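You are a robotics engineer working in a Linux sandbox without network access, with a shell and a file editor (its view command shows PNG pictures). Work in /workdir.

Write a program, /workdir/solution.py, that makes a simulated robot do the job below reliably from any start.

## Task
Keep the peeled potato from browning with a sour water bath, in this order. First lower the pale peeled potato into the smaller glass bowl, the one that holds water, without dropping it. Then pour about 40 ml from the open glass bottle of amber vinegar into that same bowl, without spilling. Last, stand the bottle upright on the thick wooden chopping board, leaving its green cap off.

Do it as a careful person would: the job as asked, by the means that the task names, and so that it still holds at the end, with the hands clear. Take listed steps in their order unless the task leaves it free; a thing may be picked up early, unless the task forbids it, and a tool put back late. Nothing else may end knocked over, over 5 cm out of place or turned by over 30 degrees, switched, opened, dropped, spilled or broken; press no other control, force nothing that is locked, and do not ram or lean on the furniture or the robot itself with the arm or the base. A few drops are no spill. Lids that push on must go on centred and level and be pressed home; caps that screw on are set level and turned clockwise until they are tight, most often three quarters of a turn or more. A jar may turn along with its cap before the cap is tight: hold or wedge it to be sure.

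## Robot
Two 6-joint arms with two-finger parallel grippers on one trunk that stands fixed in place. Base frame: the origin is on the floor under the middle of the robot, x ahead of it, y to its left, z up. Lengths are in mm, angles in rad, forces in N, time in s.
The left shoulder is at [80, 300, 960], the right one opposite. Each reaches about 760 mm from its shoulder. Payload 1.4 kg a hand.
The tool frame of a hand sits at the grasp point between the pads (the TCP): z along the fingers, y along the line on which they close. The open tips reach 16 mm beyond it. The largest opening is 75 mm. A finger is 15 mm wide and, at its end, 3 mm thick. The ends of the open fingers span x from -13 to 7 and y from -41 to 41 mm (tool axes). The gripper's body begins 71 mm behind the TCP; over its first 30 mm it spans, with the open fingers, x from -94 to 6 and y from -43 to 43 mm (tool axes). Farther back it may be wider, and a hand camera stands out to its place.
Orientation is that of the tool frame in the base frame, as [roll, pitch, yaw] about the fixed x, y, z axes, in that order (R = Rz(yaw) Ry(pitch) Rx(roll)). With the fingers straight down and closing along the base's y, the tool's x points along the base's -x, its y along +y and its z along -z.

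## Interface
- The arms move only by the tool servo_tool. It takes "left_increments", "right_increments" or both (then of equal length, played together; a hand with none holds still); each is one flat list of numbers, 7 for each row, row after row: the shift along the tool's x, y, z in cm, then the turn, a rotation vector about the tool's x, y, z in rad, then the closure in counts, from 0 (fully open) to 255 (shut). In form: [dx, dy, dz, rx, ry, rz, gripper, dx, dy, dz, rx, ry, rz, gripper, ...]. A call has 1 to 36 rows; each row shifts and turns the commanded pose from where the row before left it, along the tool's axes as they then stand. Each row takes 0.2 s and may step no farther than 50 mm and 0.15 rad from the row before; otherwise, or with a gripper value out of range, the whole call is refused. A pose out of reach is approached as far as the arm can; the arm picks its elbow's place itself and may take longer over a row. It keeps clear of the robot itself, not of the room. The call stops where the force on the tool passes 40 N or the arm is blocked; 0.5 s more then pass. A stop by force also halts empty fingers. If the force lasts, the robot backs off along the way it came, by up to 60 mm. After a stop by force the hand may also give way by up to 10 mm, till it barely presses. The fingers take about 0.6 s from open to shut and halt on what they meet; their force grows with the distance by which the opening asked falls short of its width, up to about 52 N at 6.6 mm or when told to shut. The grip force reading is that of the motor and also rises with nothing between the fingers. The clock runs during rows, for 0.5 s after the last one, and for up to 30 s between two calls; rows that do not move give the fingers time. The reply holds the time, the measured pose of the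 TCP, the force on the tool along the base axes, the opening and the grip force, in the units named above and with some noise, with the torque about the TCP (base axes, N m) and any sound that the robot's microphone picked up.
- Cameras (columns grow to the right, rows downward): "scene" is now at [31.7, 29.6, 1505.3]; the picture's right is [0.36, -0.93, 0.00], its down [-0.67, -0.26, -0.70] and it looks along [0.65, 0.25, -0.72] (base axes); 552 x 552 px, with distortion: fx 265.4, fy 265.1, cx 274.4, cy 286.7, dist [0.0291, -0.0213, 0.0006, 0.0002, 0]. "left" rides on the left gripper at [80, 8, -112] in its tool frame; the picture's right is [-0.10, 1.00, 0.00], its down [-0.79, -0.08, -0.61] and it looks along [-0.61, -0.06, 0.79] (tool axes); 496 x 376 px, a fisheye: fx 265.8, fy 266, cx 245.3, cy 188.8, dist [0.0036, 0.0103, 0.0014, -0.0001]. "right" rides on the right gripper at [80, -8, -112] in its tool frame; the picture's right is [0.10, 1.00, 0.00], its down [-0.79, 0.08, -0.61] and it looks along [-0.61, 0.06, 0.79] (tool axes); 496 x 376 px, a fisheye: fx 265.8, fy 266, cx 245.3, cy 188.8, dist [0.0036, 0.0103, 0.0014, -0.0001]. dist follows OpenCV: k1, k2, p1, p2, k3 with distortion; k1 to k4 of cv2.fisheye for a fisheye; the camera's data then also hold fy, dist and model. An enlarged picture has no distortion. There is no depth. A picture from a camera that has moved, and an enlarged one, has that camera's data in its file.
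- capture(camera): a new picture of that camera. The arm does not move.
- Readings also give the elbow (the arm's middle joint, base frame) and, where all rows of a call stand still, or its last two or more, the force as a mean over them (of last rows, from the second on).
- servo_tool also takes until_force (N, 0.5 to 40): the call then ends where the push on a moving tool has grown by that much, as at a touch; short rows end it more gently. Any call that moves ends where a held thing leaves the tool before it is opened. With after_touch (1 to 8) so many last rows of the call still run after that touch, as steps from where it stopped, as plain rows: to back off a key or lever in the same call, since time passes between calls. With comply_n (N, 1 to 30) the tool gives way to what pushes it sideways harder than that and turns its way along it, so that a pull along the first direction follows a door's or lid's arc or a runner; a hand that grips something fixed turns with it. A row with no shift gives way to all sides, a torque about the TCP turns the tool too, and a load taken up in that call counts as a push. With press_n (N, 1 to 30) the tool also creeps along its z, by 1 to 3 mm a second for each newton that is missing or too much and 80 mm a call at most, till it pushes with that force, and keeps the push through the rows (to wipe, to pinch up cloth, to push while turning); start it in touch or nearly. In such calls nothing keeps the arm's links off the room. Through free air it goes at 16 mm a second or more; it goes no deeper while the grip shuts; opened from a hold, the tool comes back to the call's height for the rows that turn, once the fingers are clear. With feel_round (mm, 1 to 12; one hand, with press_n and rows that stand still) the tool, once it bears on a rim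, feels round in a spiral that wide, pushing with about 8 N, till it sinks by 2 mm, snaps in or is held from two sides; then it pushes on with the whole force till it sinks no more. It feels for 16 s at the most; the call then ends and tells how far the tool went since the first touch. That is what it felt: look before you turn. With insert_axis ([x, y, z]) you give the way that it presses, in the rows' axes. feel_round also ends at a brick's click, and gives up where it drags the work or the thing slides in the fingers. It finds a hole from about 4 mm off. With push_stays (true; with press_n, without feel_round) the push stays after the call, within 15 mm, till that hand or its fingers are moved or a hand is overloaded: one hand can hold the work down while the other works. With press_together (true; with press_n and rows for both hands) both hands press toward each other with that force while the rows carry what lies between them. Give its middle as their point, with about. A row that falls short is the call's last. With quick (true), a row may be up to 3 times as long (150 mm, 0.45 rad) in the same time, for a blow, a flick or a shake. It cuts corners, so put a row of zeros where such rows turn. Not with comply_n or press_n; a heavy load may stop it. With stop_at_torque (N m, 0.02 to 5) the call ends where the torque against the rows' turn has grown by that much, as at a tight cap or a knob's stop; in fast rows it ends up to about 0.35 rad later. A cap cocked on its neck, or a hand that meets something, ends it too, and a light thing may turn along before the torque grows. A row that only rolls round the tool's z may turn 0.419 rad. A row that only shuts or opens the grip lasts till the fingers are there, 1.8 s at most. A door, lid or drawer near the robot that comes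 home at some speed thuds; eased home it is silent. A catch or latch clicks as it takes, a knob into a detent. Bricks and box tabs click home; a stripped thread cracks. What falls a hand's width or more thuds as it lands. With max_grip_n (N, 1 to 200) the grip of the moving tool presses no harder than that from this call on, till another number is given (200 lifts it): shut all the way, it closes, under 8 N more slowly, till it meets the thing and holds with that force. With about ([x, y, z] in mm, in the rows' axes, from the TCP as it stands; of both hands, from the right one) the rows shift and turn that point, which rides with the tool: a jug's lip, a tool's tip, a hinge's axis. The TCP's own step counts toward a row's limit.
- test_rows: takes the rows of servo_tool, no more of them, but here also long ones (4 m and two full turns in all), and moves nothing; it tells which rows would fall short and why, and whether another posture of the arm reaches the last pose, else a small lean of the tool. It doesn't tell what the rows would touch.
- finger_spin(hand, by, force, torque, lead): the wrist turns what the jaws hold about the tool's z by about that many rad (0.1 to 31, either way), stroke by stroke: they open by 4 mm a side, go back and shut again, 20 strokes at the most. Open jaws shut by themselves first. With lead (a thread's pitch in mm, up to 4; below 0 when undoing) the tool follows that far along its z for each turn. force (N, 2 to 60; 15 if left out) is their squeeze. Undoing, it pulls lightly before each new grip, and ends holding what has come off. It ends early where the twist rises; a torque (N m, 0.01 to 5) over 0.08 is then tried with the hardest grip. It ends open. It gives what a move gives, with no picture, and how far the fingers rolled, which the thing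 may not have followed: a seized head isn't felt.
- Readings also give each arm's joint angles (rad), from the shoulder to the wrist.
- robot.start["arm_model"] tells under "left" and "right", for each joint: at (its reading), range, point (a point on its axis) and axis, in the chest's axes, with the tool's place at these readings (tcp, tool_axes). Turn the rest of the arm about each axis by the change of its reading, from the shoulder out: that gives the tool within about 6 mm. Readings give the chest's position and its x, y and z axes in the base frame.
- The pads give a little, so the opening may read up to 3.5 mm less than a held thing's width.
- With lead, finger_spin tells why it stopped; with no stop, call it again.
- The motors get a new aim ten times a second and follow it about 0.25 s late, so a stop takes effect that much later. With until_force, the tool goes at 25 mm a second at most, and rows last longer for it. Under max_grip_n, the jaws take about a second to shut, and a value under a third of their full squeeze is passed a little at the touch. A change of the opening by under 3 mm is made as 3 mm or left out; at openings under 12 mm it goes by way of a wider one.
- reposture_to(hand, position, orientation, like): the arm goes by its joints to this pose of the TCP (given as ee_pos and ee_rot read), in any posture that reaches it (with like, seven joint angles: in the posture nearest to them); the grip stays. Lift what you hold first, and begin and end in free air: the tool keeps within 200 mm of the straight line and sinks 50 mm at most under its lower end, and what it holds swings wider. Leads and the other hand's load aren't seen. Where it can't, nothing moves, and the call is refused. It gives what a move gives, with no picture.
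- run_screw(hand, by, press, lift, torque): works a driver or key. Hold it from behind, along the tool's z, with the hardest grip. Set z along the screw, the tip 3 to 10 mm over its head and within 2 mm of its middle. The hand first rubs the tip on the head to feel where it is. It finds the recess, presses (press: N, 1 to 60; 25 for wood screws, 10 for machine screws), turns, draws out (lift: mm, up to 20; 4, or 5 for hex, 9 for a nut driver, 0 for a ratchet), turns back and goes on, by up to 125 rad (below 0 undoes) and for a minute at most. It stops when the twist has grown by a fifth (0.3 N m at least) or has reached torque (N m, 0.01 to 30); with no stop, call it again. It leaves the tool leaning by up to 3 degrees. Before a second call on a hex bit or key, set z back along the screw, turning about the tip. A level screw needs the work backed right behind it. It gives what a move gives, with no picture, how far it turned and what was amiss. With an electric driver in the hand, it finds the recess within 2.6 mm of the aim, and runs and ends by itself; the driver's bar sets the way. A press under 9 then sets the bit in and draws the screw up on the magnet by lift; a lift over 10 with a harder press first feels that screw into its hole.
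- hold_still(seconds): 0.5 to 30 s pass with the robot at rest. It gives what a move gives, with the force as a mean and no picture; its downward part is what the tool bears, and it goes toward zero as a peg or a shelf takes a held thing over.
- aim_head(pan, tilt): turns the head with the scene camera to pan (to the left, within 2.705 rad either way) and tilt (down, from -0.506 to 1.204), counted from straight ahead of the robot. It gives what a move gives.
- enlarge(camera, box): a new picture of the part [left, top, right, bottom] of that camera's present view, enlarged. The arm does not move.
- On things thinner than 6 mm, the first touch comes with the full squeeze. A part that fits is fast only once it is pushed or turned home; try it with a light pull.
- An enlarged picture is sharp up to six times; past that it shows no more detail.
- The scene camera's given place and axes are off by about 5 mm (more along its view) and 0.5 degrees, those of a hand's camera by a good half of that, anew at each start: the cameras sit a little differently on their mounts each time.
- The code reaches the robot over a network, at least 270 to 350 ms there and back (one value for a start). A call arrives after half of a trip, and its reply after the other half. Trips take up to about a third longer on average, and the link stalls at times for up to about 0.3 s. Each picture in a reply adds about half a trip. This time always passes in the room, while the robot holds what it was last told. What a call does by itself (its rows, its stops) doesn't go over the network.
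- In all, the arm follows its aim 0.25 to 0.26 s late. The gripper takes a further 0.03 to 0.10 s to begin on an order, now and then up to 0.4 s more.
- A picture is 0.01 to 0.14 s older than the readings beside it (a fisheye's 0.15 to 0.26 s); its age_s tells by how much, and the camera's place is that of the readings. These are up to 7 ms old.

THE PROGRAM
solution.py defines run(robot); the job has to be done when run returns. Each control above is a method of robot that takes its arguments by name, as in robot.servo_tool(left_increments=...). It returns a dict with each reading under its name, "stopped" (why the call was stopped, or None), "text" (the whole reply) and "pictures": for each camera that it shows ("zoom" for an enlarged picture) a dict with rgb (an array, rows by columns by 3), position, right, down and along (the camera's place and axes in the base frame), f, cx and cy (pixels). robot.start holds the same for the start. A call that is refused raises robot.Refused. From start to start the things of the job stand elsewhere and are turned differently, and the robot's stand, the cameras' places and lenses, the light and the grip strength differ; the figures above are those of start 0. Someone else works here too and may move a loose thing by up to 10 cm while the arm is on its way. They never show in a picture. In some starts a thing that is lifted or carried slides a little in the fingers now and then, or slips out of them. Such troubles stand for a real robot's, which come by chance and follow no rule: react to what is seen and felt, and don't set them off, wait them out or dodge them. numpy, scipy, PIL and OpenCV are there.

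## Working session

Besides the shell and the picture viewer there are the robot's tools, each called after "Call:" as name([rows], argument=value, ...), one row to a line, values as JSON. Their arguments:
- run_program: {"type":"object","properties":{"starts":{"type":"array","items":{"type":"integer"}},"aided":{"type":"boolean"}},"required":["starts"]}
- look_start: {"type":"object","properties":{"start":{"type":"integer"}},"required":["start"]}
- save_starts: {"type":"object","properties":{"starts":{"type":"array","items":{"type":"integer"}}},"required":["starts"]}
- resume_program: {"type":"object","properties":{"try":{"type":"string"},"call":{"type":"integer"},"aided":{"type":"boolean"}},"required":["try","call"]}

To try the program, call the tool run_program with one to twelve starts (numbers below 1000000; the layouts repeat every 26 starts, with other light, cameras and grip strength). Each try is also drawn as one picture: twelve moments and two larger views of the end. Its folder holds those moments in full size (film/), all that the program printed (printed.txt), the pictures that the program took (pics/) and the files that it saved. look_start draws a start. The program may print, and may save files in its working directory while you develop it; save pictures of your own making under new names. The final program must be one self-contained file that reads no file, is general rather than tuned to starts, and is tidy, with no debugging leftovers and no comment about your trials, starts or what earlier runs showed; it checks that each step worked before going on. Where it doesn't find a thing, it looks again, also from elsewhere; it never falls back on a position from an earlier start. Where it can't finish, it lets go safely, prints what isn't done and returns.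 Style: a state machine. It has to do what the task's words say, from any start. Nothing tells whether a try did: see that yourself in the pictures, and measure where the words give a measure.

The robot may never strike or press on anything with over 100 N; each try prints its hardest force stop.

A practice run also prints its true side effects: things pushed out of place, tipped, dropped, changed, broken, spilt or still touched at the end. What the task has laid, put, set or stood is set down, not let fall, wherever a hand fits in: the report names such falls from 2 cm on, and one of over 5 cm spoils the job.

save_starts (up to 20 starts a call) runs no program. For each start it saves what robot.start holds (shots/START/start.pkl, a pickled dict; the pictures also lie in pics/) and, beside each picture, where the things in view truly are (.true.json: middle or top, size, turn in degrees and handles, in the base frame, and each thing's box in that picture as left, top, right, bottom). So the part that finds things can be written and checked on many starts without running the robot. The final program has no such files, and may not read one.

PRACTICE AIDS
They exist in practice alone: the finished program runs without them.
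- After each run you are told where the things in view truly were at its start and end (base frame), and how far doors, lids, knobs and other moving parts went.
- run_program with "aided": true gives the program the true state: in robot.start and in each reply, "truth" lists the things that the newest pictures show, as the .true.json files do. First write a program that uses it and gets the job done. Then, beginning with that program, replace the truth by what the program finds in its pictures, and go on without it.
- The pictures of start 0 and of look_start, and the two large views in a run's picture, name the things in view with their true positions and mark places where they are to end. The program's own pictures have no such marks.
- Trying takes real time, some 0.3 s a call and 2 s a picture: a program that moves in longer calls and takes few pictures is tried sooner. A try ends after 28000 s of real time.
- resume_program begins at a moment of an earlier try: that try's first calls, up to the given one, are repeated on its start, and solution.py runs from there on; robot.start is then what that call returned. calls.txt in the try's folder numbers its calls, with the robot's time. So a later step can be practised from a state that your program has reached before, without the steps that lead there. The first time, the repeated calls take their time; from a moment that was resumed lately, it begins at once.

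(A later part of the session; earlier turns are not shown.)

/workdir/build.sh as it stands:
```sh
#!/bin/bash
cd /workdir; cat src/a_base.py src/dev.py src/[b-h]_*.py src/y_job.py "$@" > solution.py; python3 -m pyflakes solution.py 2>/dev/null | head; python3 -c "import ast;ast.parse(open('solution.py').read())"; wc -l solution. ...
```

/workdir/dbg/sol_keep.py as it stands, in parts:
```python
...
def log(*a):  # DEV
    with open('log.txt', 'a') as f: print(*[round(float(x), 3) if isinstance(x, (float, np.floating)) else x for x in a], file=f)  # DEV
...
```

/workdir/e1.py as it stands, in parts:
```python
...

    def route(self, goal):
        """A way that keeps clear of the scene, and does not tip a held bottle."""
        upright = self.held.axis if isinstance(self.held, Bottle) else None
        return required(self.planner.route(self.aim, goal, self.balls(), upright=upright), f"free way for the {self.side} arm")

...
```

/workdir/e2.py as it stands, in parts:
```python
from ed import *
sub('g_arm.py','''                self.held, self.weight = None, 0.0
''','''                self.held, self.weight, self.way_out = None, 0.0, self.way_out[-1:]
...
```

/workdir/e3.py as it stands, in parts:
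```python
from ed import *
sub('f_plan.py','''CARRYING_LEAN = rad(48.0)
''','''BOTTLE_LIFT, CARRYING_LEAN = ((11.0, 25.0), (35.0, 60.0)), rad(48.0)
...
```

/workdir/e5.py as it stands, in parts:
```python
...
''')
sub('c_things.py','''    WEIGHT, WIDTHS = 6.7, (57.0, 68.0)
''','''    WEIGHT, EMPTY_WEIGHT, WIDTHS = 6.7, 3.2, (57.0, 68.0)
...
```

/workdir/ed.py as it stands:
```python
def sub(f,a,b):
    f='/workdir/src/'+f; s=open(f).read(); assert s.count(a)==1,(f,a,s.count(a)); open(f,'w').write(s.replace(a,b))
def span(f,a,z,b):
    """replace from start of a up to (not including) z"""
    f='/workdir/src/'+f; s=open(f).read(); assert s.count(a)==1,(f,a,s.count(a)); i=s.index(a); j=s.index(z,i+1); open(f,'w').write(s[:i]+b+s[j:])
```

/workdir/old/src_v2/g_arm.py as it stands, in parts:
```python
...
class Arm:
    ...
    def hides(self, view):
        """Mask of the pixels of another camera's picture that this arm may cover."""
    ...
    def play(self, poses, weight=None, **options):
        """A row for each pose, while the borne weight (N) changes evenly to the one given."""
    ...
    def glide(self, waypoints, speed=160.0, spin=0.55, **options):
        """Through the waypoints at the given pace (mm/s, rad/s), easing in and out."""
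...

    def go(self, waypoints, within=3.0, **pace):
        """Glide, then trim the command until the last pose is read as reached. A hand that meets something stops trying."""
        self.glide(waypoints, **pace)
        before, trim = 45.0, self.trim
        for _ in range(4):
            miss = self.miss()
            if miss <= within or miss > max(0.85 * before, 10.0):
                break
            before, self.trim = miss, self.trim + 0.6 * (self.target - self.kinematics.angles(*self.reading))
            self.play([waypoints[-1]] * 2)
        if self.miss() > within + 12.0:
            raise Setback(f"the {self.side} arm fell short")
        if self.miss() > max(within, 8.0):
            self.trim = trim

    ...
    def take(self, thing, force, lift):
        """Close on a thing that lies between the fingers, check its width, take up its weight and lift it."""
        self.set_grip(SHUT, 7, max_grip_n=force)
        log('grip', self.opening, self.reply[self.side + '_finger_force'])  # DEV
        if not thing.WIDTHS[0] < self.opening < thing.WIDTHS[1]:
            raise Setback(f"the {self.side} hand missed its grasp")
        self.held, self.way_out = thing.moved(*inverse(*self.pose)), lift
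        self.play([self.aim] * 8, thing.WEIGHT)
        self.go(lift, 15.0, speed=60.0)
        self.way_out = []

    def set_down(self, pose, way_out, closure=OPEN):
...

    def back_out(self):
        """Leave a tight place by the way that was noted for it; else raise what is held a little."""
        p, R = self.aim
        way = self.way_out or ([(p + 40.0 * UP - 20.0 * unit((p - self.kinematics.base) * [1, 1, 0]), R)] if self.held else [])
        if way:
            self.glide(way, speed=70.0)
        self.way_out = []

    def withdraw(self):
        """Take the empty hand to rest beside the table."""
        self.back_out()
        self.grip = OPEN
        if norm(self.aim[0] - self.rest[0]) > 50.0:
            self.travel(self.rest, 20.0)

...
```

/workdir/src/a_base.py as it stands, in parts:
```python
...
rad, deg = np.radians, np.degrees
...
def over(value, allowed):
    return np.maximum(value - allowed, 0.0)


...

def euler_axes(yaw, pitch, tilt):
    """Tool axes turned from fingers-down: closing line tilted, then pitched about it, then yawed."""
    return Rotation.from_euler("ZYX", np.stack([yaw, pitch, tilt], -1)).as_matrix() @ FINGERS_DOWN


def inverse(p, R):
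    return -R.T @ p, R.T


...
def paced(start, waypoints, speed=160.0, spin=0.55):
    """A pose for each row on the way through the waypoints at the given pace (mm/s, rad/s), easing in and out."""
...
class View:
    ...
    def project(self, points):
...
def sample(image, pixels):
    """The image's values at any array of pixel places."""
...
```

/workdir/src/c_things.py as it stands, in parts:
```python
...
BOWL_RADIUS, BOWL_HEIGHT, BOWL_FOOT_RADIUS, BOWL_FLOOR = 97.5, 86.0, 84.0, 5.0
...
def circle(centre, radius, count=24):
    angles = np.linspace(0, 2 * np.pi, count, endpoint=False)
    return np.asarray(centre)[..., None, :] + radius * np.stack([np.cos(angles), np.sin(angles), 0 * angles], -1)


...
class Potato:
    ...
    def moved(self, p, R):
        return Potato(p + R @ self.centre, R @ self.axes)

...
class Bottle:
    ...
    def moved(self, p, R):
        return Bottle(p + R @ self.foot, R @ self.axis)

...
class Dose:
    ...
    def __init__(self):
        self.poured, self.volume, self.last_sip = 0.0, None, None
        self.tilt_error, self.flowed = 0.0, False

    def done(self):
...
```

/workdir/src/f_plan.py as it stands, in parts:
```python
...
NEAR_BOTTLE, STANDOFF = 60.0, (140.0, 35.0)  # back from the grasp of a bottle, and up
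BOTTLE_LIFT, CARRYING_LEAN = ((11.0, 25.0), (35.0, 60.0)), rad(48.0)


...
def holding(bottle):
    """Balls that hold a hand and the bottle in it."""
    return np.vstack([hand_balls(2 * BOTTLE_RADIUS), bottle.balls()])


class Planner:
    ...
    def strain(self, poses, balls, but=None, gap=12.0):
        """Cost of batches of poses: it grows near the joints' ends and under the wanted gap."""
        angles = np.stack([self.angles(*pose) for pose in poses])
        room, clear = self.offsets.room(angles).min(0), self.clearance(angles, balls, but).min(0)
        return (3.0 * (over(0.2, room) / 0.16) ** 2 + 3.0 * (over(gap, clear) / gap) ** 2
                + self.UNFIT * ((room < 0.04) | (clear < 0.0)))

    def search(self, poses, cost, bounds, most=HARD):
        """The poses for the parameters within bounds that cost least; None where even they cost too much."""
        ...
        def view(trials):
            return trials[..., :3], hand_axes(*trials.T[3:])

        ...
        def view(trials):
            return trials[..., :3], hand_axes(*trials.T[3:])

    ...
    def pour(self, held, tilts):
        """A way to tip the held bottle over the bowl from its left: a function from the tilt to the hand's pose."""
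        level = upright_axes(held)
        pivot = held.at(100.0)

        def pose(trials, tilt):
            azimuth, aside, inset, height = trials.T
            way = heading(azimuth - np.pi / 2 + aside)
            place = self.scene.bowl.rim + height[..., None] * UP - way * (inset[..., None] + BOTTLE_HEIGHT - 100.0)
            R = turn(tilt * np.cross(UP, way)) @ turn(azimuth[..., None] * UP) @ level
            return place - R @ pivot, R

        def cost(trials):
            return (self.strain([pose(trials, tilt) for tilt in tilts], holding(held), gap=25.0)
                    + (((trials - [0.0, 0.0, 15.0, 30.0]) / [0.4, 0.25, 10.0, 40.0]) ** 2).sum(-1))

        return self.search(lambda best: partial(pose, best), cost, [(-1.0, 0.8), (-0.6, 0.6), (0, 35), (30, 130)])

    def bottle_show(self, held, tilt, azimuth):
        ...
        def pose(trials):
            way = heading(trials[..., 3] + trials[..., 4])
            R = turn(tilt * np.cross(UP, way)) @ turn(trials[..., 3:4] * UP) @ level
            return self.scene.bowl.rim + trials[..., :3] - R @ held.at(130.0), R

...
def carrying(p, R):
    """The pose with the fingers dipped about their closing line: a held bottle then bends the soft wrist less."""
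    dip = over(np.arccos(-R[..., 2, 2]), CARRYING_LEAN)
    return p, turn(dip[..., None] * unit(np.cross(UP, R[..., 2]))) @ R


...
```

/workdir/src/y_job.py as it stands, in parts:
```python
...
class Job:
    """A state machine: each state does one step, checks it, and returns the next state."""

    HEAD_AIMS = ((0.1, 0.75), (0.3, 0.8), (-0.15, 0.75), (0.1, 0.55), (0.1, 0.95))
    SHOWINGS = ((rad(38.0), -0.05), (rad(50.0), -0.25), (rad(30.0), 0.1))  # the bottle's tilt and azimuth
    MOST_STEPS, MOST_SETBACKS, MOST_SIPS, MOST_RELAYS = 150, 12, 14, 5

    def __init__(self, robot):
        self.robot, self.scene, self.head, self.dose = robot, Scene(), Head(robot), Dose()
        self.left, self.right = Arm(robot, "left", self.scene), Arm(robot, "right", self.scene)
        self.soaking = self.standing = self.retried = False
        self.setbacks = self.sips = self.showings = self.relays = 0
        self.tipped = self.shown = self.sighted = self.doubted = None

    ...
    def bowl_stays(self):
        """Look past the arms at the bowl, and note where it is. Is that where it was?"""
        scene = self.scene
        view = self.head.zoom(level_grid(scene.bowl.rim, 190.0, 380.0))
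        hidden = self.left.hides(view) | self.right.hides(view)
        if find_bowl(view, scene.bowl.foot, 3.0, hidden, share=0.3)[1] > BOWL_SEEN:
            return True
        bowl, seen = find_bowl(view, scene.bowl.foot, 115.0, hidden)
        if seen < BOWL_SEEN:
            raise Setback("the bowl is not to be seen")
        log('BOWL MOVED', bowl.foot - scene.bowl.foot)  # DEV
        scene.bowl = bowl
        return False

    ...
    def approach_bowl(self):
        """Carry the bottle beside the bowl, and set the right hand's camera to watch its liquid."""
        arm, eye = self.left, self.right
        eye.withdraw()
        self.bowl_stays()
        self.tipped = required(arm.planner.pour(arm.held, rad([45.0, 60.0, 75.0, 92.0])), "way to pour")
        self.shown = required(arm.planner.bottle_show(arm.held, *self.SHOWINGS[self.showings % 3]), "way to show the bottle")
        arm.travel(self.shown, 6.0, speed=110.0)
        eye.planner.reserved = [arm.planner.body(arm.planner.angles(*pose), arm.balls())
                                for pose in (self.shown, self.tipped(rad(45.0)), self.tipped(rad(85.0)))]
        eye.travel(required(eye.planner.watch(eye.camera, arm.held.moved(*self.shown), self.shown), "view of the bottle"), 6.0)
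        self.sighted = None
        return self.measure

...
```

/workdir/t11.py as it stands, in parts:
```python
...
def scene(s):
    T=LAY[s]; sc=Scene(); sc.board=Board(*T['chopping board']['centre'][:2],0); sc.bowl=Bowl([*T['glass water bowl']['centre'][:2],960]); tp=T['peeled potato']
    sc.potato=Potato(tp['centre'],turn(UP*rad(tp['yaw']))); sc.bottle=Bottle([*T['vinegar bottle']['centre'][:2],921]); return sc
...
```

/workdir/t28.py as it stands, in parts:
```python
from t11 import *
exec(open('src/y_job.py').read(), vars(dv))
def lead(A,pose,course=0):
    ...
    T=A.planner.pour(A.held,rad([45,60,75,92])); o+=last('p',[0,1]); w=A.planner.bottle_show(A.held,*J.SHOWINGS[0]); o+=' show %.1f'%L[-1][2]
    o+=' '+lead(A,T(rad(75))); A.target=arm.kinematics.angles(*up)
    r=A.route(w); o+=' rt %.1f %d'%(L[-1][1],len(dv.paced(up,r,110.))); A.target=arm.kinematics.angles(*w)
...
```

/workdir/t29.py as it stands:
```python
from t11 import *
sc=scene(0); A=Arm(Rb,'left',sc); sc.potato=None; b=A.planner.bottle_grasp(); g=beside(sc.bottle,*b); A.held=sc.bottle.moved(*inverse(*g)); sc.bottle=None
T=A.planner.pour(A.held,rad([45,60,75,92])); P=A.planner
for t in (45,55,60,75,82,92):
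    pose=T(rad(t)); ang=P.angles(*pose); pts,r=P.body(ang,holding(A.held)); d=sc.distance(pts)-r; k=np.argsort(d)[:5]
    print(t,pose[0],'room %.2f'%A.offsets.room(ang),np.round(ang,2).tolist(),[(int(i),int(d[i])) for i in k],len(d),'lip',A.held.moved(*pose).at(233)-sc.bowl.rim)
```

```bash
cd /workdir && cat > e6.py <<'EOF'
from ed import *
sub('g_arm.py','''        self.held, self.way_out = thing.moved(*inverse(*self.pose)), lift
        self.play([self.aim] * 8, np.linspace(0.0, thing.WEIGHT, 8))
        self.go(lift, 15.0, speed=60.0, spin=0.3)
        self.way_out = []
''','''        self.held, self.way_out = thing.moved(*inverse(*self.pose)), lift
        self.back_out()
        self.settle(15.0)
''')
span('g_arm.py','    def back_out(self):','    def withdraw','''    def back_out(self):
        """Leave a tight place by the way that was noted for it, first taking up the weight of what is held."""
        poses = paced(self.aim, self.way_out, 65.0, 0.35) if self.way_out else []
        if self.held and self.weight <= 0.0:
            self.play([self.aim] * 8 + poses, [*np.linspace(self.weight, self.held.WEIGHT, 8)] + [self.held.WEIGHT] * len(poses))
        elif poses:
            self.play(poses)
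        self.way_out = []

''')
sub('g_arm.py','''    def go(self, waypoints, within=3.0, **pace):
        """Glide, then trim the command until the last pose is read as reached. A hand that meets something stops trying."""
        self.glide(waypoints, **pace)
        before, trim = 50.0, self.trim
''','''    def settle(self, within):
        """Trim the command until the aim is read as reached. A hand that meets something stops trying."""
        before, trim = 50.0, self.trim
''')
sub('g_arm.py','''            self.play([waypoints[-1]] * 2)
''','''            self.play([self.aim] * 2)
''')
sub('g_arm.py','''    def route(self, goal):
''','''    def go(self, waypoints, within=3.0, **pace):
        self.glide(waypoints, **pace)
        self.settle(within)

    def route(self, goal):
''')
sub('f_plan.py','''            return (self.strain([pose(trials, tilt) for tilt in tilts], holding(held), gap=25.0)
                    + (((trials - [0.0, 0.0, 15.0, 30.0]) / [0.4, 0.25, 10.0, 40.0]) ** 2).sum(-1))

        return self.search(lambda best: partial(pose, best), cost, [(-1.0, 0.8), (-0.6, 0.6), (0, 35), (30, 130)])
''','''            poses = [pose(trials, tilt) for tilt in tilts]
            return (self.strain(poses, holding(held), gap=25.0) + ((lean_of(poses[-1][1]) - CARRYING_LEAN) / 0.03) ** 2
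                    + (((trials - [0.0, 0.7, 15.0, 30.0]) / [0.4, 1.0, 10.0, 40.0]) ** 2).sum(-1))

        return self.search(lambda best: partial(pose, best), cost, [(-1.0, 0.8), (0.3, 1.3), (0, 35), (30, 130)])
''')
sub('f_plan.py','''over(np.arccos(-R[..., 2, 2]), CARRYING_LEAN)''','''over(lean_of(R), CARRYING_LEAN)''')
sub('f_plan.py','''over the bowl from its left: a function''','''over the bowl, with the fingers dipped: a function''')
sub('a_base.py','''def euler_axes(''','''def lean_of(R):
    return np.arccos(-R[..., 2, 2])


def euler_axes(''')
sub('y_job.py','''rad([45.0, 60.0, 75.0, 92.0])''','''rad([55.0, 70.0, 88.0])''')
sub('c_things.py','''        self.tilt_error, self.flowed = 0.0, False
''','''        self.tilt_error, self.flowed = rad(3.5), False  # the bottle may be steeper than the arm reads
''')
sub('y_job.py','= 150, 12, 14, 5','= 150, 12, 20, 5')
sub('y_job.py','''        hidden = self.left.hides(view) | self.right.hides(view)
        if find_bowl''','''        hidden = self.left.hides(view) | self.right.hides(view)
        if sample(hidden.astype(np.float32), view.project(circle(scene.bowl.rim, BOWL_RADIUS))).mean() > 0.6:
            return True
        if find_bowl''')
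sub('y_job.py','''        """Look past the arms at the bowl, and note where it is. Is that where it was?"""''','''        """Look past the arms at the bowl, and note where it is. False if it shows elsewhere than it was."""''')
EOF
python3 e6.py && ./build.sh && sed -i 's/rad(\[45,60,75,92\])/rad([55,70,88])/; s/lead(A,T(rad(75)))/lead(A,T(rad(55)))+" "+lead(A,T(rad(75)))+" "+lead(A,T(rad(84)))/' t28.py && python3 t28.py 0 2 4 12 16 18 19 21 | cut -c1-200; sed -i 's/rad(\[45,60,75,92\])/rad([55,70,88])/; s/(45,55,60,75,82,92)/(55,75,82,88)/' t29.py; python3 t29.py
```

```text
1799 solution.py
 0 pick_ [15,67,90] 0.3 L[60,60] 0.0 69/0.21 44/0.16 p[-6,45,15,55] 0.5 show 0.1 32/0.12 28/0.10 29/0.10 rt 0.2 23 rt 0.0 9 S[-135,140,0] 0.0 rt 0.0
 2 pick_ [11,67,90] 0.1 L[97,56] 0.1 79/0.22 47/0.17 p[-15,45,15,54] 0.9 show 0.3 38/0.13 33/0.11 34/0.11 rt 0.1 22 rt 0.0 9 S[-135,140,0] 0.0 rt 0.0
 4 relay [0,76,89] 7.7 L[151,50] 0.4 93/0.24 49/0.17 S[-170,-359,-9] 0.1 rt 0.0
   pick_ [0,67,90] 0.0 L[60,60] 0.0 73/0.22 46/0.16 p[-14,45,15,55] 0.9 show 0.3 38/0.13 33/0.11 33/0.11 rt 0.1 23 rt 0.0 9 S[-135,140,0] 0.0 rt 0.0
12 pick_ [0,74,89] 3.9 L[141,51] 0.3 90/0.24 49/0.17 p[0,44,16,53] 0.4 show 0.0 39/0.14 32/0.11 32/0.10 rt 0.1 25 rt 0.0 9 S[-135,140,0] 0.0 rt 0.0
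16 pick_ [11,67,90] 0.1 L[83,57] 0.0 77/0.22 47/0.16 p[-22,45,18,48] 2.1 show 1.0 48/0.16 44/0.14 44/0.14 rt 0.1 21 rt 0.0 10 S[-135,140,0] 0.0 rt 0.0
18 pick_ [28,66,90] 1.0 L[60,60] 0.0 65/0.20 41/0.15 p[-6,45,14,55] 0.5 show 0.1 32/0.12 28/0.10 29/0.10 rt 0.1 22 rt 0.0 9 S[-135,140,0] 0.0 rt 0.0
19 pick_ [15,73,89] 3.6 L[139,51] 0.3 86/0.23 47/0.16 p[-4,44,16,53] 0.4 show 0.0 38/0.13 32/0.11 31/0.10 rt 0.1 22 rt 0.0 9 S[-135,140,0] 0.0 rt 0.0
21 pick_ [23,67,90] 0.7 L[117,53] 0.2 75/0.21 44/0.16 p[-14,45,15,55] 0.9 show 0.3 38/0.13 33/0.11 33/0.11 rt 0.2 20 rt 0.0 9 S[-135,140,0] 0.0 rt 0.0
55 [ 442.2  389.7 1091.9] room 0.54 [0.01, 0.09, 1.2, 1.24, 0.37, 0.61] [(15, 37), (37, 38), (13, 39), (38, 40), (36, 43)] 50 lip [-25.2  30.1 131.7]
75 [ 440.5  391.8 1095.2] room 0.33 [-0.08, 0.25, 1.04, 1.44, 0.65, 0.66] [(38, 30), (16, 31), (15, 33), (37, 34), (39, 38)] 50 lip [-12.7  15.2  89.8]
82 [ 440.   392.4 1096.5] room 0.26 [-0.11, 0.31, 1.0, 1.51, 0.73, 0.67] [(38, 26), (16, 27), (19, 30), (39, 31), (15, 33)] 50 lip [-10.6  12.7  73.9]
88 [ 439.7  392.7 1097.7] room 0.20 [-0.13, 0.36, 0.96, 1.57, 0.81, 0.67] [(19, 21), (38, 23), (16, 23), (39, 26), (18, 32)] 50 lip [-9.8 11.8 60.1]
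```

```bash
cd /workdir && cat > e7.py <<'EOF'
from ed import *
sub('f_plan.py','''(lean_of(poses[-1][1]) - CARRYING_LEAN)''','''(lean_of(poses[-1][1]) - POURING_LEAN)''')
sub('f_plan.py','''BOTTLE_LIFT, CARRYING_LEAN = ((11.0, 25.0), (35.0, 60.0)), rad(48.0)
''','''BOTTLE_LIFT = ((11.0, 25.0), (35.0, 60.0))
CARRYING_LEAN, POURING_LEAN = rad(48.0), rad(54.0)  # held more level, the bottle bends the wrist so far that it counts as blocked
''')
sub('f_plan.py','''"""The pose with the fingers dipped about their closing line: a held bottle then bends the soft wrist less."""''','''"""The pose with the fingers dipped about their closing line, to carry the bottle."""''')
EOF
python3 e7.py && ./build.sh && python3 t28.py 0 4 12 16 | cut -c1-200; cat > sm.sh <<'EOF'
#!/bin/bash
# summary of runs
for r in runs/$1_*; do echo "== $r $(grep -c SETBACK $r/log.txt) setbacks; max lead $(grep -o 'lead [0-9]* [0-9.]*' $r/log.txt | awk '{print $3}' | sort -n | tail -1); borne $(grep 'borne at' $r/log.txt | awk '{printf "%.0f ",$3}'); grips $(grep '^grip' $r/log.txt | awk '{printf "%s ",$2}')"
grep -E 'MEASURE|SIP|POURED' $r/log.txt | awk '/MEASURE/{v=$NF; s=$(NF-2)} /SIP/{printf "[%.0f@%.1f %.1fs]",$3,$8,$10} /POURED/{if(n++==0) printf "V0=%.0f ",v; else printf "%.1f(e%.1f,s%.2f) ",$2,$5,s} END{print ""}'
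grep -hE 'sound|hear|MOVED' $r/log.txt | sed 's/.*lead//' | cut -c1-150; done
EOF
chmod +x sm.sh
```

```text
1800 solution.py
 0 pick_ [15,67,90] 0.3 L[60,60] 0.0 69/0.21 44/0.16 p[0,39,15,61] 0.7 show 0.1 34/0.13 30/0.11 31/0.10 rt 0.2 23 rt 0.0 9 S[-135,140,0] 0.0 rt 0.0
 4 relay [0,76,89] 7.7 L[151,50] 0.4 93/0.24 49/0.17 S[-170,-359,-9] 0.1 rt 0.0
   pick_ [0,67,90] 0.0 L[60,60] 0.0 73/0.22 46/0.16 p[-3,38,15,60] 0.7 show 0.3 36/0.13 33/0.11 33/0.10 rt 0.1 23 rt 0.0 9 S[-135,140,0] 0.0 rt 0.0
12 pick_ [0,74,89] 3.9 L[141,51] 0.3 90/0.24 49/0.17 p[1,37,15,56] 0.5 show 0.0 44/0.15 37/0.13 36/0.12 rt 0.1 25 rt 0.0 9 S[-135,140,0] 0.0 rt 0.0
16 pick_ [11,67,90] 0.1 L[83,57] 0.0 77/0.22 47/0.16 p[-7,38,15,60] 0.8 show 1.0 45/0.15 40/0.13 40/0.12 rt 0.1 21 rt 0.0 9 S[-135,140,0] 0.0 rt 0.0
```

Call:
run_program(starts=[61,64,55,42,73,44])

```text
start 61: the program ran to its end; ended at 512 s after 195 calls; force stops 0; side effects: none; picture: runs/031_start61/film.png
truly, at the start (base frame, mm): peeled potato middle [544.0, 43.0, 983.0], turned -4.0 degrees; glass water bowl middle [590.0, 218.0, 1003.0], turned 90.0 degrees; vinegar bottle middle [728.0, -56.0, 1038.0], turned 121.0 degrees; chopping board middle [590.0, 228.0, 940.0], turned 90.0 degrees; woven placemat middle [609.0, -202.0, 921.0], its own corners [[849.0, -398.0, 921.0], [849.0, -8.0, 921.0], [369.0, -9.0, 921.0], [373.0, -394.0, 921.0]], 100% lying open; lid middle [649.0, -180.0, 929.0], turned 90.0 degrees; potato middle [575.0, 607.0, 997.0], turned 33.0 degrees; potato middle [602.0, 555.0, 1008.0], turned -175.0 degrees; potato middle [577.0, 670.0, 976.0], turned 84.0 degrees; saucepan lid middle [492.0, -652.0, 1035.0], turned -70.0 degrees; saucepan middle [520.0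, -730.0, 969.0], turned -70.0 degrees; woven placemat middle [609.0, 664.0, 921.0], its own corners [[849.0, 469.0, 921.0], [849.0, 859.0, 921.0], [369.0, 859.0, 921.0], [369.0, 469.0, 921.0]], 100% lying open; large glass bowl middle [642.0, 634.0, 979.0], turned 90.0 degrees; potato middle [675.0, 566.0, 992.0], turned 46.0 degrees
truly, at the end (base frame, mm): glass water bowl middle [590.0, 218.0, 1003.0], turned 90.0 degrees; vinegar bottle middle [460.0, 363.0, 1076.0], turned 178.0 degrees; chopping board middle [591.0, 228.0, 940.0], turned 90.0 degrees; saucepan lid middle [492.0, -652.0, 1035.0], turned -70.0 degrees; saucepan middle [520.0, -730.0, 969.0], turned -70.0 degrees; potato middle [575.0, 607.0, 997.0], turned 33.0 degrees; potato middle [602.0, 555.0, 1008.0], turned -175.0 degrees; potato middle [577.0, 670.0, 976.0], turned 84.0 degrees; woven placemat middle [609.0, 664.0, 921.0], its own corners [[849.0, 469.0, 921.0], [849.0, 859.0, 921.0], [369.0, 859.0, 921.0], [369.0, 469.0, 921.0]], 100% lying open; large glass bowl middle [642.0, 634.0, 979.0], turned 90.0 degrees; potato middle [675.0, 566.0, 992.0], turned 46.0 degrees; potato middle [653.0, 656.0, 1003.0], turned -178.0 degrees; potato middle [622.0, 723.0, 1022.0], turned -175.0 degrees; potato middle [648.0, 706.0, 976.0], turned -172.0 degrees
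Setback: the vinegar's level is not to be seen
Setback: the vinegar's level is not to be seen
Setback: the left arm was stopped
Done (43 ml poured).

start 64: the program ran to its end; ended at 305 s after 133 calls; force stops 0; side effects: none; picture: runs/031_start64/film.png
truly, at the start (base frame, mm): peeled potato middle [551.0, 99.0, 983.0], turned 86.0 degrees; glass water bowl middle [590.0, 268.0, 1003.0], turned 90.0 degrees; vinegar bottle middle [572.0, -170.0, 1038.0], turned 71.0 degrees; chopping board middle [590.0, 278.0, 940.0], turned 90.0 degrees; woven placemat middle [609.0, -152.0, 921.0], its own corners [[849.0, -348.0, 921.0], [849.0, 42.0, 921.0], [369.0, 42.0, 921.0], [376.0, -340.0, 921.0]], 100% lying open; saucepan lid middle [492.0, -602.0, 1035.0], turned -70.0 degrees; saucepan middle [520.0, -680.0, 969.0], turned -70.0 degrees; lid middle [649.0, -130.0, 929.0], turned 90.0 degrees; potato middle [602.0, 605.0, 1008.0], turned -175.0 degrees; potato middle [575.0, 657.0, 997.0], turned 33.0 degrees; potato middle [577.0, 720.0, 976.0], turned 84.0 degrees
truly, at the end (base frame, mm): glass water bowl middle [590.0, 268.0, 1003.0], turned 90.0 degrees; vinegar bottle middle [457.0, 413.0, 1076.0], turned 131.0 degrees; chopping board middle [590.0, 278.0, 940.0], turned 90.0 degrees; saucepan lid middle [492.0, -602.0, 1035.0], turned -70.0 degrees; saucepan middle [520.0, -680.0, 969.0], turned -70.0 degrees; potato middle [602.0, 605.0, 1008.0], turned -175.0 degrees; potato middle [575.0, 657.0, 997.0], turned 33.0 degrees; potato middle [577.0, 720.0, 976.0], turned 84.0 degrees; large glass bowl middle [642.0, 684.0, 979.0], turned 90.0 degrees; potato middle [675.0, 616.0, 992.0], turned 46.0 degrees; woven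 placemat middle [609.0, 714.0, 921.0], its own corners [[849.0, 519.0, 921.0], [849.0, 909.0, 921.0], [369.0, 909.0, 921.0], [369.0, 519.0, 921.0]], 100% lying open
Done (44 ml poured).

start 55: the program ran to its end; ended at 364 s after 150 calls; force stops 0; side effects: none; picture: runs/031_start55/film.png
truly, at the start (base frame, mm): peeled potato middle [523.0, 99.0, 983.0], turned -89.0 degrees; glass water bowl middle [540.0, 268.0, 1003.0], turned 90.0 degrees; vinegar bottle middle [676.0, -74.0, 1038.0], turned 145.0 degrees; chopping board middle [540.0, 278.0, 940.0], turned 90.0 degrees; saucepan lid middle [442.0, -602.0, 1035.0], turned -70.0 degrees; saucepan middle [470.0, -680.0, 969.0], turned -70.0 degrees; potato middle [552.0, 605.0, 1008.0], turned -175.0 degrees; potato middle [525.0, 657.0, 997.0], turned 33.0 degrees; potato middle [625.0, 616.0, 992.0], turned 46.0 degrees
truly, at the end (base frame, mm): glass water bowl middle [540.0, 268.0, 1003.0], turned 90.0 degrees; vinegar bottle middle [407.0, 411.0, 1076.0], turned -132.0 degrees; chopping board middle [540.0, 278.0, 940.0], turned 90.0 degrees; saucepan lid middle [442.0, -602.0, 1035.0], turned -70.0 degrees; saucepan middle [470.0, -680.0, 969.0], turned -70.0 degrees; potato middle [552.0, 605.0, 1008.0], turned -175.0 degrees; potato middle [525.0, 657.0, 997.0], turned 33.0 degrees; potato middle [527.0, 720.0, 976.0], turned 84.0 degrees; potato middle [625.0, 616.0, 992.0], turned 46.0 degrees; large glass bowl middle [592.0, 684.0, 979.0], turned 90.0 degrees; woven placemat middle [559.0, 714.0, 921.0], its own corners [[799.0, 519.0, 921.0], [799.0, 909.0, 921.0], [319.0, 909.0, 921.0], [319.0, 519.0, 921.0]], 100% lying open; potato middle [603.0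, 706.0, 1003.0], turned -178.0 degrees; potato middle [572.0, 773.0, 1022.0], turned -175.0 degrees; potato middle [598.0, 756.0, 976.0], turned -172.0 degrees; potato middle [639.0, 689.0, 954.0], turned 95.0 degrees
Done (40 ml poured).

start 42: the program ran to its end; ended at 1238 s after 396 calls; force stops 0; side effects: none; picture: runs/031_start42/film.png
truly, at the start (base frame, mm): peeled potato middle [591.0, 112.0, 983.0], turned -178.0 degrees; glass water bowl middle [640.0, 268.0, 1003.0], turned 90.0 degrees; vinegar bottle middle [578.0, -51.0, 1038.0], turned 79.0 degrees; chopping board middle [640.0, 278.0, 940.0], turned 90.0 degrees; woven placemat middle [659.0, -152.0, 921.0], its own corners [[899.0, -347.0, 921.0], [899.0, 42.0, 921.0], [419.0, 42.0, 921.0], [419.0, -347.0, 921.0]], 100% lying open; saucepan lid middle [542.0, -602.0, 1035.0], turned -70.0 degrees; saucepan middle [570.0, -680.0, 969.0], turned -70.0 degrees; lid middle [699.0, -130.0, 929.0], turned 90.0 degrees
truly, at the end (base frame, mm): glass water bowl middle [640.0, 268.0, 1003.0], turned 90.0 degrees; vinegar bottle middle [456.0, -66.0, 1039.0], turned 62.0 degrees; chopping board middle [640.0, 278.0, 940.0], turned 90.0 degrees; saucepan lid middle [542.0, -602.0, 1035.0], turned -70.0 degrees; saucepan middle [570.0, -680.0, 969.0], turned -70.0 degrees; potato middle [625.0, 657.0, 997.0], turned 33.0 degrees; potato middle [652.0, 605.0, 1008.0], turned -175.0 degrees; potato middle [627.0, 720.0, 976.0], turned 84.0 degrees
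Setback: the vinegar's level is not to be seen
Setback: the vinegar's level is not to be seen
Setback: the vinegar's level is not to be seen
Setback: the vinegar's level is not to be seen
Setback: the vinegar's level is not to be seen
Setback: the vinegar's level is not to be seen
Setback: the vinegar's level is not to be seen
Setback: the vinegar's level is not to be seen
Setback: the vinegar's level is not to be seen
Setback: the vinegar's level is not to be seen
Setback: the vinegar's level is not to be seen
Setback: the vinegar's level is not to be seen
Not done: pouring the vinegar; standing the bottle on the board (25 ml poured).

start 73: the program ran to its end; ended at 1183 s after 378 calls; force stops 0; side effects: none; picture: runs/031_start73/film.png
truly, at the start (base frame, mm): peeled potato middle [405.0, 120.0, 983.0], turned -81.0 degrees; glass water bowl middle [590.0, 218.0, 1003.0], turned 90.0 degrees; vinegar bottle middle [585.0, -80.0, 1038.0], turned 85.0 degrees; chopping board middle [590.0, 228.0, 940.0], turned 90.0 degrees; woven placemat middle [609.0, -203.0, 921.0], its own corners [[849.0, -398.0, 921.0], [849.0, -8.0, 921.0], [369.0, -8.0, 921.0], [372.0, -397.0, 921.0]], 100% lying open; lid middle [650.0, -180.0, 929.0], turned 90.0 degrees; potato middle [575.0, 607.0, 997.0], turned 33.0 degrees; potato middle [602.0, 555.0, 1008.0], turned -175.0 degrees; potato middle [577.0, 670.0, 976.0], turned 84.0 degrees; saucepan lid middle [492.0, -652.0, 1035.0], turned -70.0 degrees; saucepan middle [520.0, -730.0, 969.0], turned -70.0 degrees; woven placemat middle [609.0, 664.0, 921.0], its own corners [[849.0, 469.0, 921.0], [849.0, 859.0, 921.0], [369.0, 859.0, 921.0], [369.0, 469.0, 921.0]], 100% lying open; large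 glass bowl middle [642.0, 634.0, 979.0], turned 90.0 degrees
truly, at the end (base frame, mm): glass water bowl middle [590.0, 218.0, 1003.0], turned 90.0 degrees; vinegar bottle middle [388.0, -146.0, 1038.0], turned 41.0 degrees; chopping board middle [590.0, 228.0, 940.0], turned 90.0 degrees; saucepan lid middle [492.0, -652.0, 1035.0], turned -70.0 degrees; saucepan middle [520.0, -730.0, 969.0], turned -70.0 degrees; potato middle [575.0, 607.0, 997.0], turned 33.0 degrees; potato middle [602.0, 555.0, 1008.0], turned -175.0 degrees; potato middle [577.0, 670.0, 976.0], turned 84.0 degrees; woven placemat middle [609.0, 664.0, 921.0], its own corners [[849.0, 469.0, 921.0], [849.0, 859.0, 921.0], [369.0, 859.0, 921.0], [369.0, 469.0, 921.0]], 100% lying open; large glass bowl middle [642.0, 634.0, 979.0], turned 90.0 degrees; potato middle [675.0, 566.0, 992.0], turned 46.0 degrees; potato middle [653.0, 656.0, 1003.0], turned -178.0 degrees; potato middle [622.0, 723.0, 1022.0], turned -175.0 degrees; potato middle [648.0, 706.0, 976.0], turned -172.0 degrees; potato middle [689.0, 639.0, 954.0], turned 95.0 degrees
Setback: the vinegar's level is not to be seen
Setback: the vinegar's level is not to be seen
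Setback: the vinegar's level is not to be seen
Setback: the vinegar's level is not to be seen
Setback: the vinegar's level is not to be seen
Setback: the vinegar's level is not to be seen
Setback: the vinegar's level is not to be seen
Setback: the vinegar's level is not to be seen
Setback: the vinegar's level is not to be seen
Setback: the vinegar's level is not to be seen
Setback: the vinegar's level is not to be seen
Setback: the vinegar's level is not to be seen
Not done: pouring the vinegar; standing the bottle on the board (15 ml poured).

start 44: the program ran to its end; ended at 215 s after 89 calls; force stops 0; side effects: none; picture: runs/031_start44/film.png
truly, at the start (base frame, mm): peeled potato middle [528.0, 104.0, 983.0], turned -24.0 degrees; glass water bowl middle [540.0, 268.0, 1003.0], turned 90.0 degrees; vinegar bottle middle [552.0, 4.0, 1038.0], turned 102.0 degrees; chopping board middle [540.0, 278.0, 940.0], turned 90.0 degrees; saucepan lid middle [442.0, -602.0, 1035.0], turned -70.0 degrees; saucepan middle [470.0, -680.0, 969.0], turned -70.0 degrees; potato middle [552.0, 605.0, 1008.0], turned -175.0 degrees; potato middle [525.0, 657.0, 997.0], turned 33.0 degrees
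truly, at the end (base frame, mm): glass water bowl middle [540.0, 268.0, 1003.0], turned 90.0 degrees; vinegar bottle middle [391.0, 404.0, 1076.0], turned 128.0 degrees; chopping board middle [540.0, 278.0, 940.0], turned 90.0 degrees; saucepan lid middle [442.0, -602.0, 1035.0], turned -70.0 degrees; saucepan middle [470.0, -680.0, 969.0], turned -70.0 degrees; potato middle [552.0, 605.0, 1008.0], turned -175.0 degrees; potato middle [525.0, 657.0, 997.0], turned 33.0 degrees; potato middle [527.0, 720.0, 976.0], turned 84.0 degrees; potato middle [625.0, 616.0, 992.0], turned 46.0 degrees; large glass bowl middle [592.0, 684.0, 979.0], turned 90.0 degrees; woven placemat middle [559.0, 714.0, 921.0], its own corners [[799.0, 519.0, 921.0], [799.0, 909.0, 921.0], [319.0, 909.0, 921.0], [319.0, 519.0, 921.0]], 100% lying open; potato middle [603.0, 706.0, 1003.0], turned -178.0 degrees; potato middle [572.0, 773.0, 1022.0], turned -175.0 degrees; potato middle [598.0, 756.0, 976.0], turned -172.0 degrees; potato middle [639.0, 689.0, 954.0], turned 95.0 degrees
Done (53 ml poured).
```

```bash
cd /workdir && ./sm.sh 031
```

```text
== runs/031_start42 12 setbacks; max lead 0.17; borne 0 -2 -0 -1 -1 -1 -0 ; grips 51.2 62.7 62.4 62.7 61.9 61.9 61.6 
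V0=355 [9@78.3 1.5s]14.2(e4.5,s0.34) [18@78.3 3.3s]13.9(e4.1,s0.27) [18@78.8 3.3s]23.8(e3.4,s0.42) [14@79.4 4.4s]26.5(e2.4,s0.43) [13@80.2 5.5s]24.5(e2.0,s0.43) [14@80.7 5.7s]
== runs/031_start44 0 setbacks; max lead 0.16; borne 0 4 ; grips 52.8 61.7 
V0=355 [9@77.5 8.0s]-0.5(e2.3,s0.22) [9@79.0 3.8s]5.3(e2.0,s0.26) [24@81.1 2.8s]23.4(e1.5,s0.52) [14@81.0 7.0s]53.1(e2.3,s0.42) 
== runs/031_start55 0 setbacks; max lead 0.18; borne 2 2 1 0 ; grips 51.5 53.2 63.8 64.1 
V0=354 [9@77.5 8.1s]0.6(e2.3,s0.35) [9@79.1 4.2s]-0.2(e1.1,s0.35) [9@79.9 8.0s]13.1(e1.4,s0.41) [18@81.2 4.5s]10.7(e1.0,s0.49) [20@81.6 5.0s]16.1(e-0.1,s0.53) [16@83.0 3.2s]35.6(e0.1,s0.55) [4@82.9 1.5s]40.1(e0.1,s0.55) 
== runs/031_start61 3 setbacks; max lead 0.21; borne -2 2 0 -8 ; grips 52.4 62.9 62.4 63.5 
V0=358 [9@77.5 6.2s]-1.4(e2.3,s0.37) [9@78.6 6.0s]0.3(e1.1,s0.36) [9@80.6 1.5s]-1.4(e-0.1,s0.36) [9@81.2 3.9s]12.4(e0.3,s0.35) [19@82.6 2.6s]6.9(e-0.1,s0.43) [23@83.0 3.0s]18.7(e-1.0,s0.54) [15@83.9 2.5s]35.2(e-0.8,s0.57) [4@82.8 8.0s]34.7(e-1.2,s0.56) [5@83.7 3.4s]43.0(e-0.9,s0.56) 
== runs/031_start64 0 setbacks; max lead 0.18; borne -2 -2 4 ; grips 52.8 51.4 64.0 
V0=355 [9@77.7 4.8s]0.3(e2.3,s0.34) [9@79.2 3.3s]0.6(e1.1,s0.35) [9@80.3 4.6s]1.4(e-0.1,s0.35) [9@82.2 1.5s]11.7(e0.2,s0.45) [19@82.4 4.5s]24.0(e-0.4,s0.55) [14@83.1 4.4s]33.3(e-0.8,s0.80) [6@83.5 2.8s]44.3(e-0.3,s0.53) 
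== runs/031_start73 12 setbacks; max lead 0.19; borne -0 -1 -1 -1 -1 -1 -0 ; grips 52.6 64.2 65.2 64.0 65.0 64.8 64.8 
V0=360 [9@77.7 3.5s]16.2(e4.1,s0.41) [16@78.0 5.8s]15.2(e3.7,s0.41) [17@78.7 3.9s]
```

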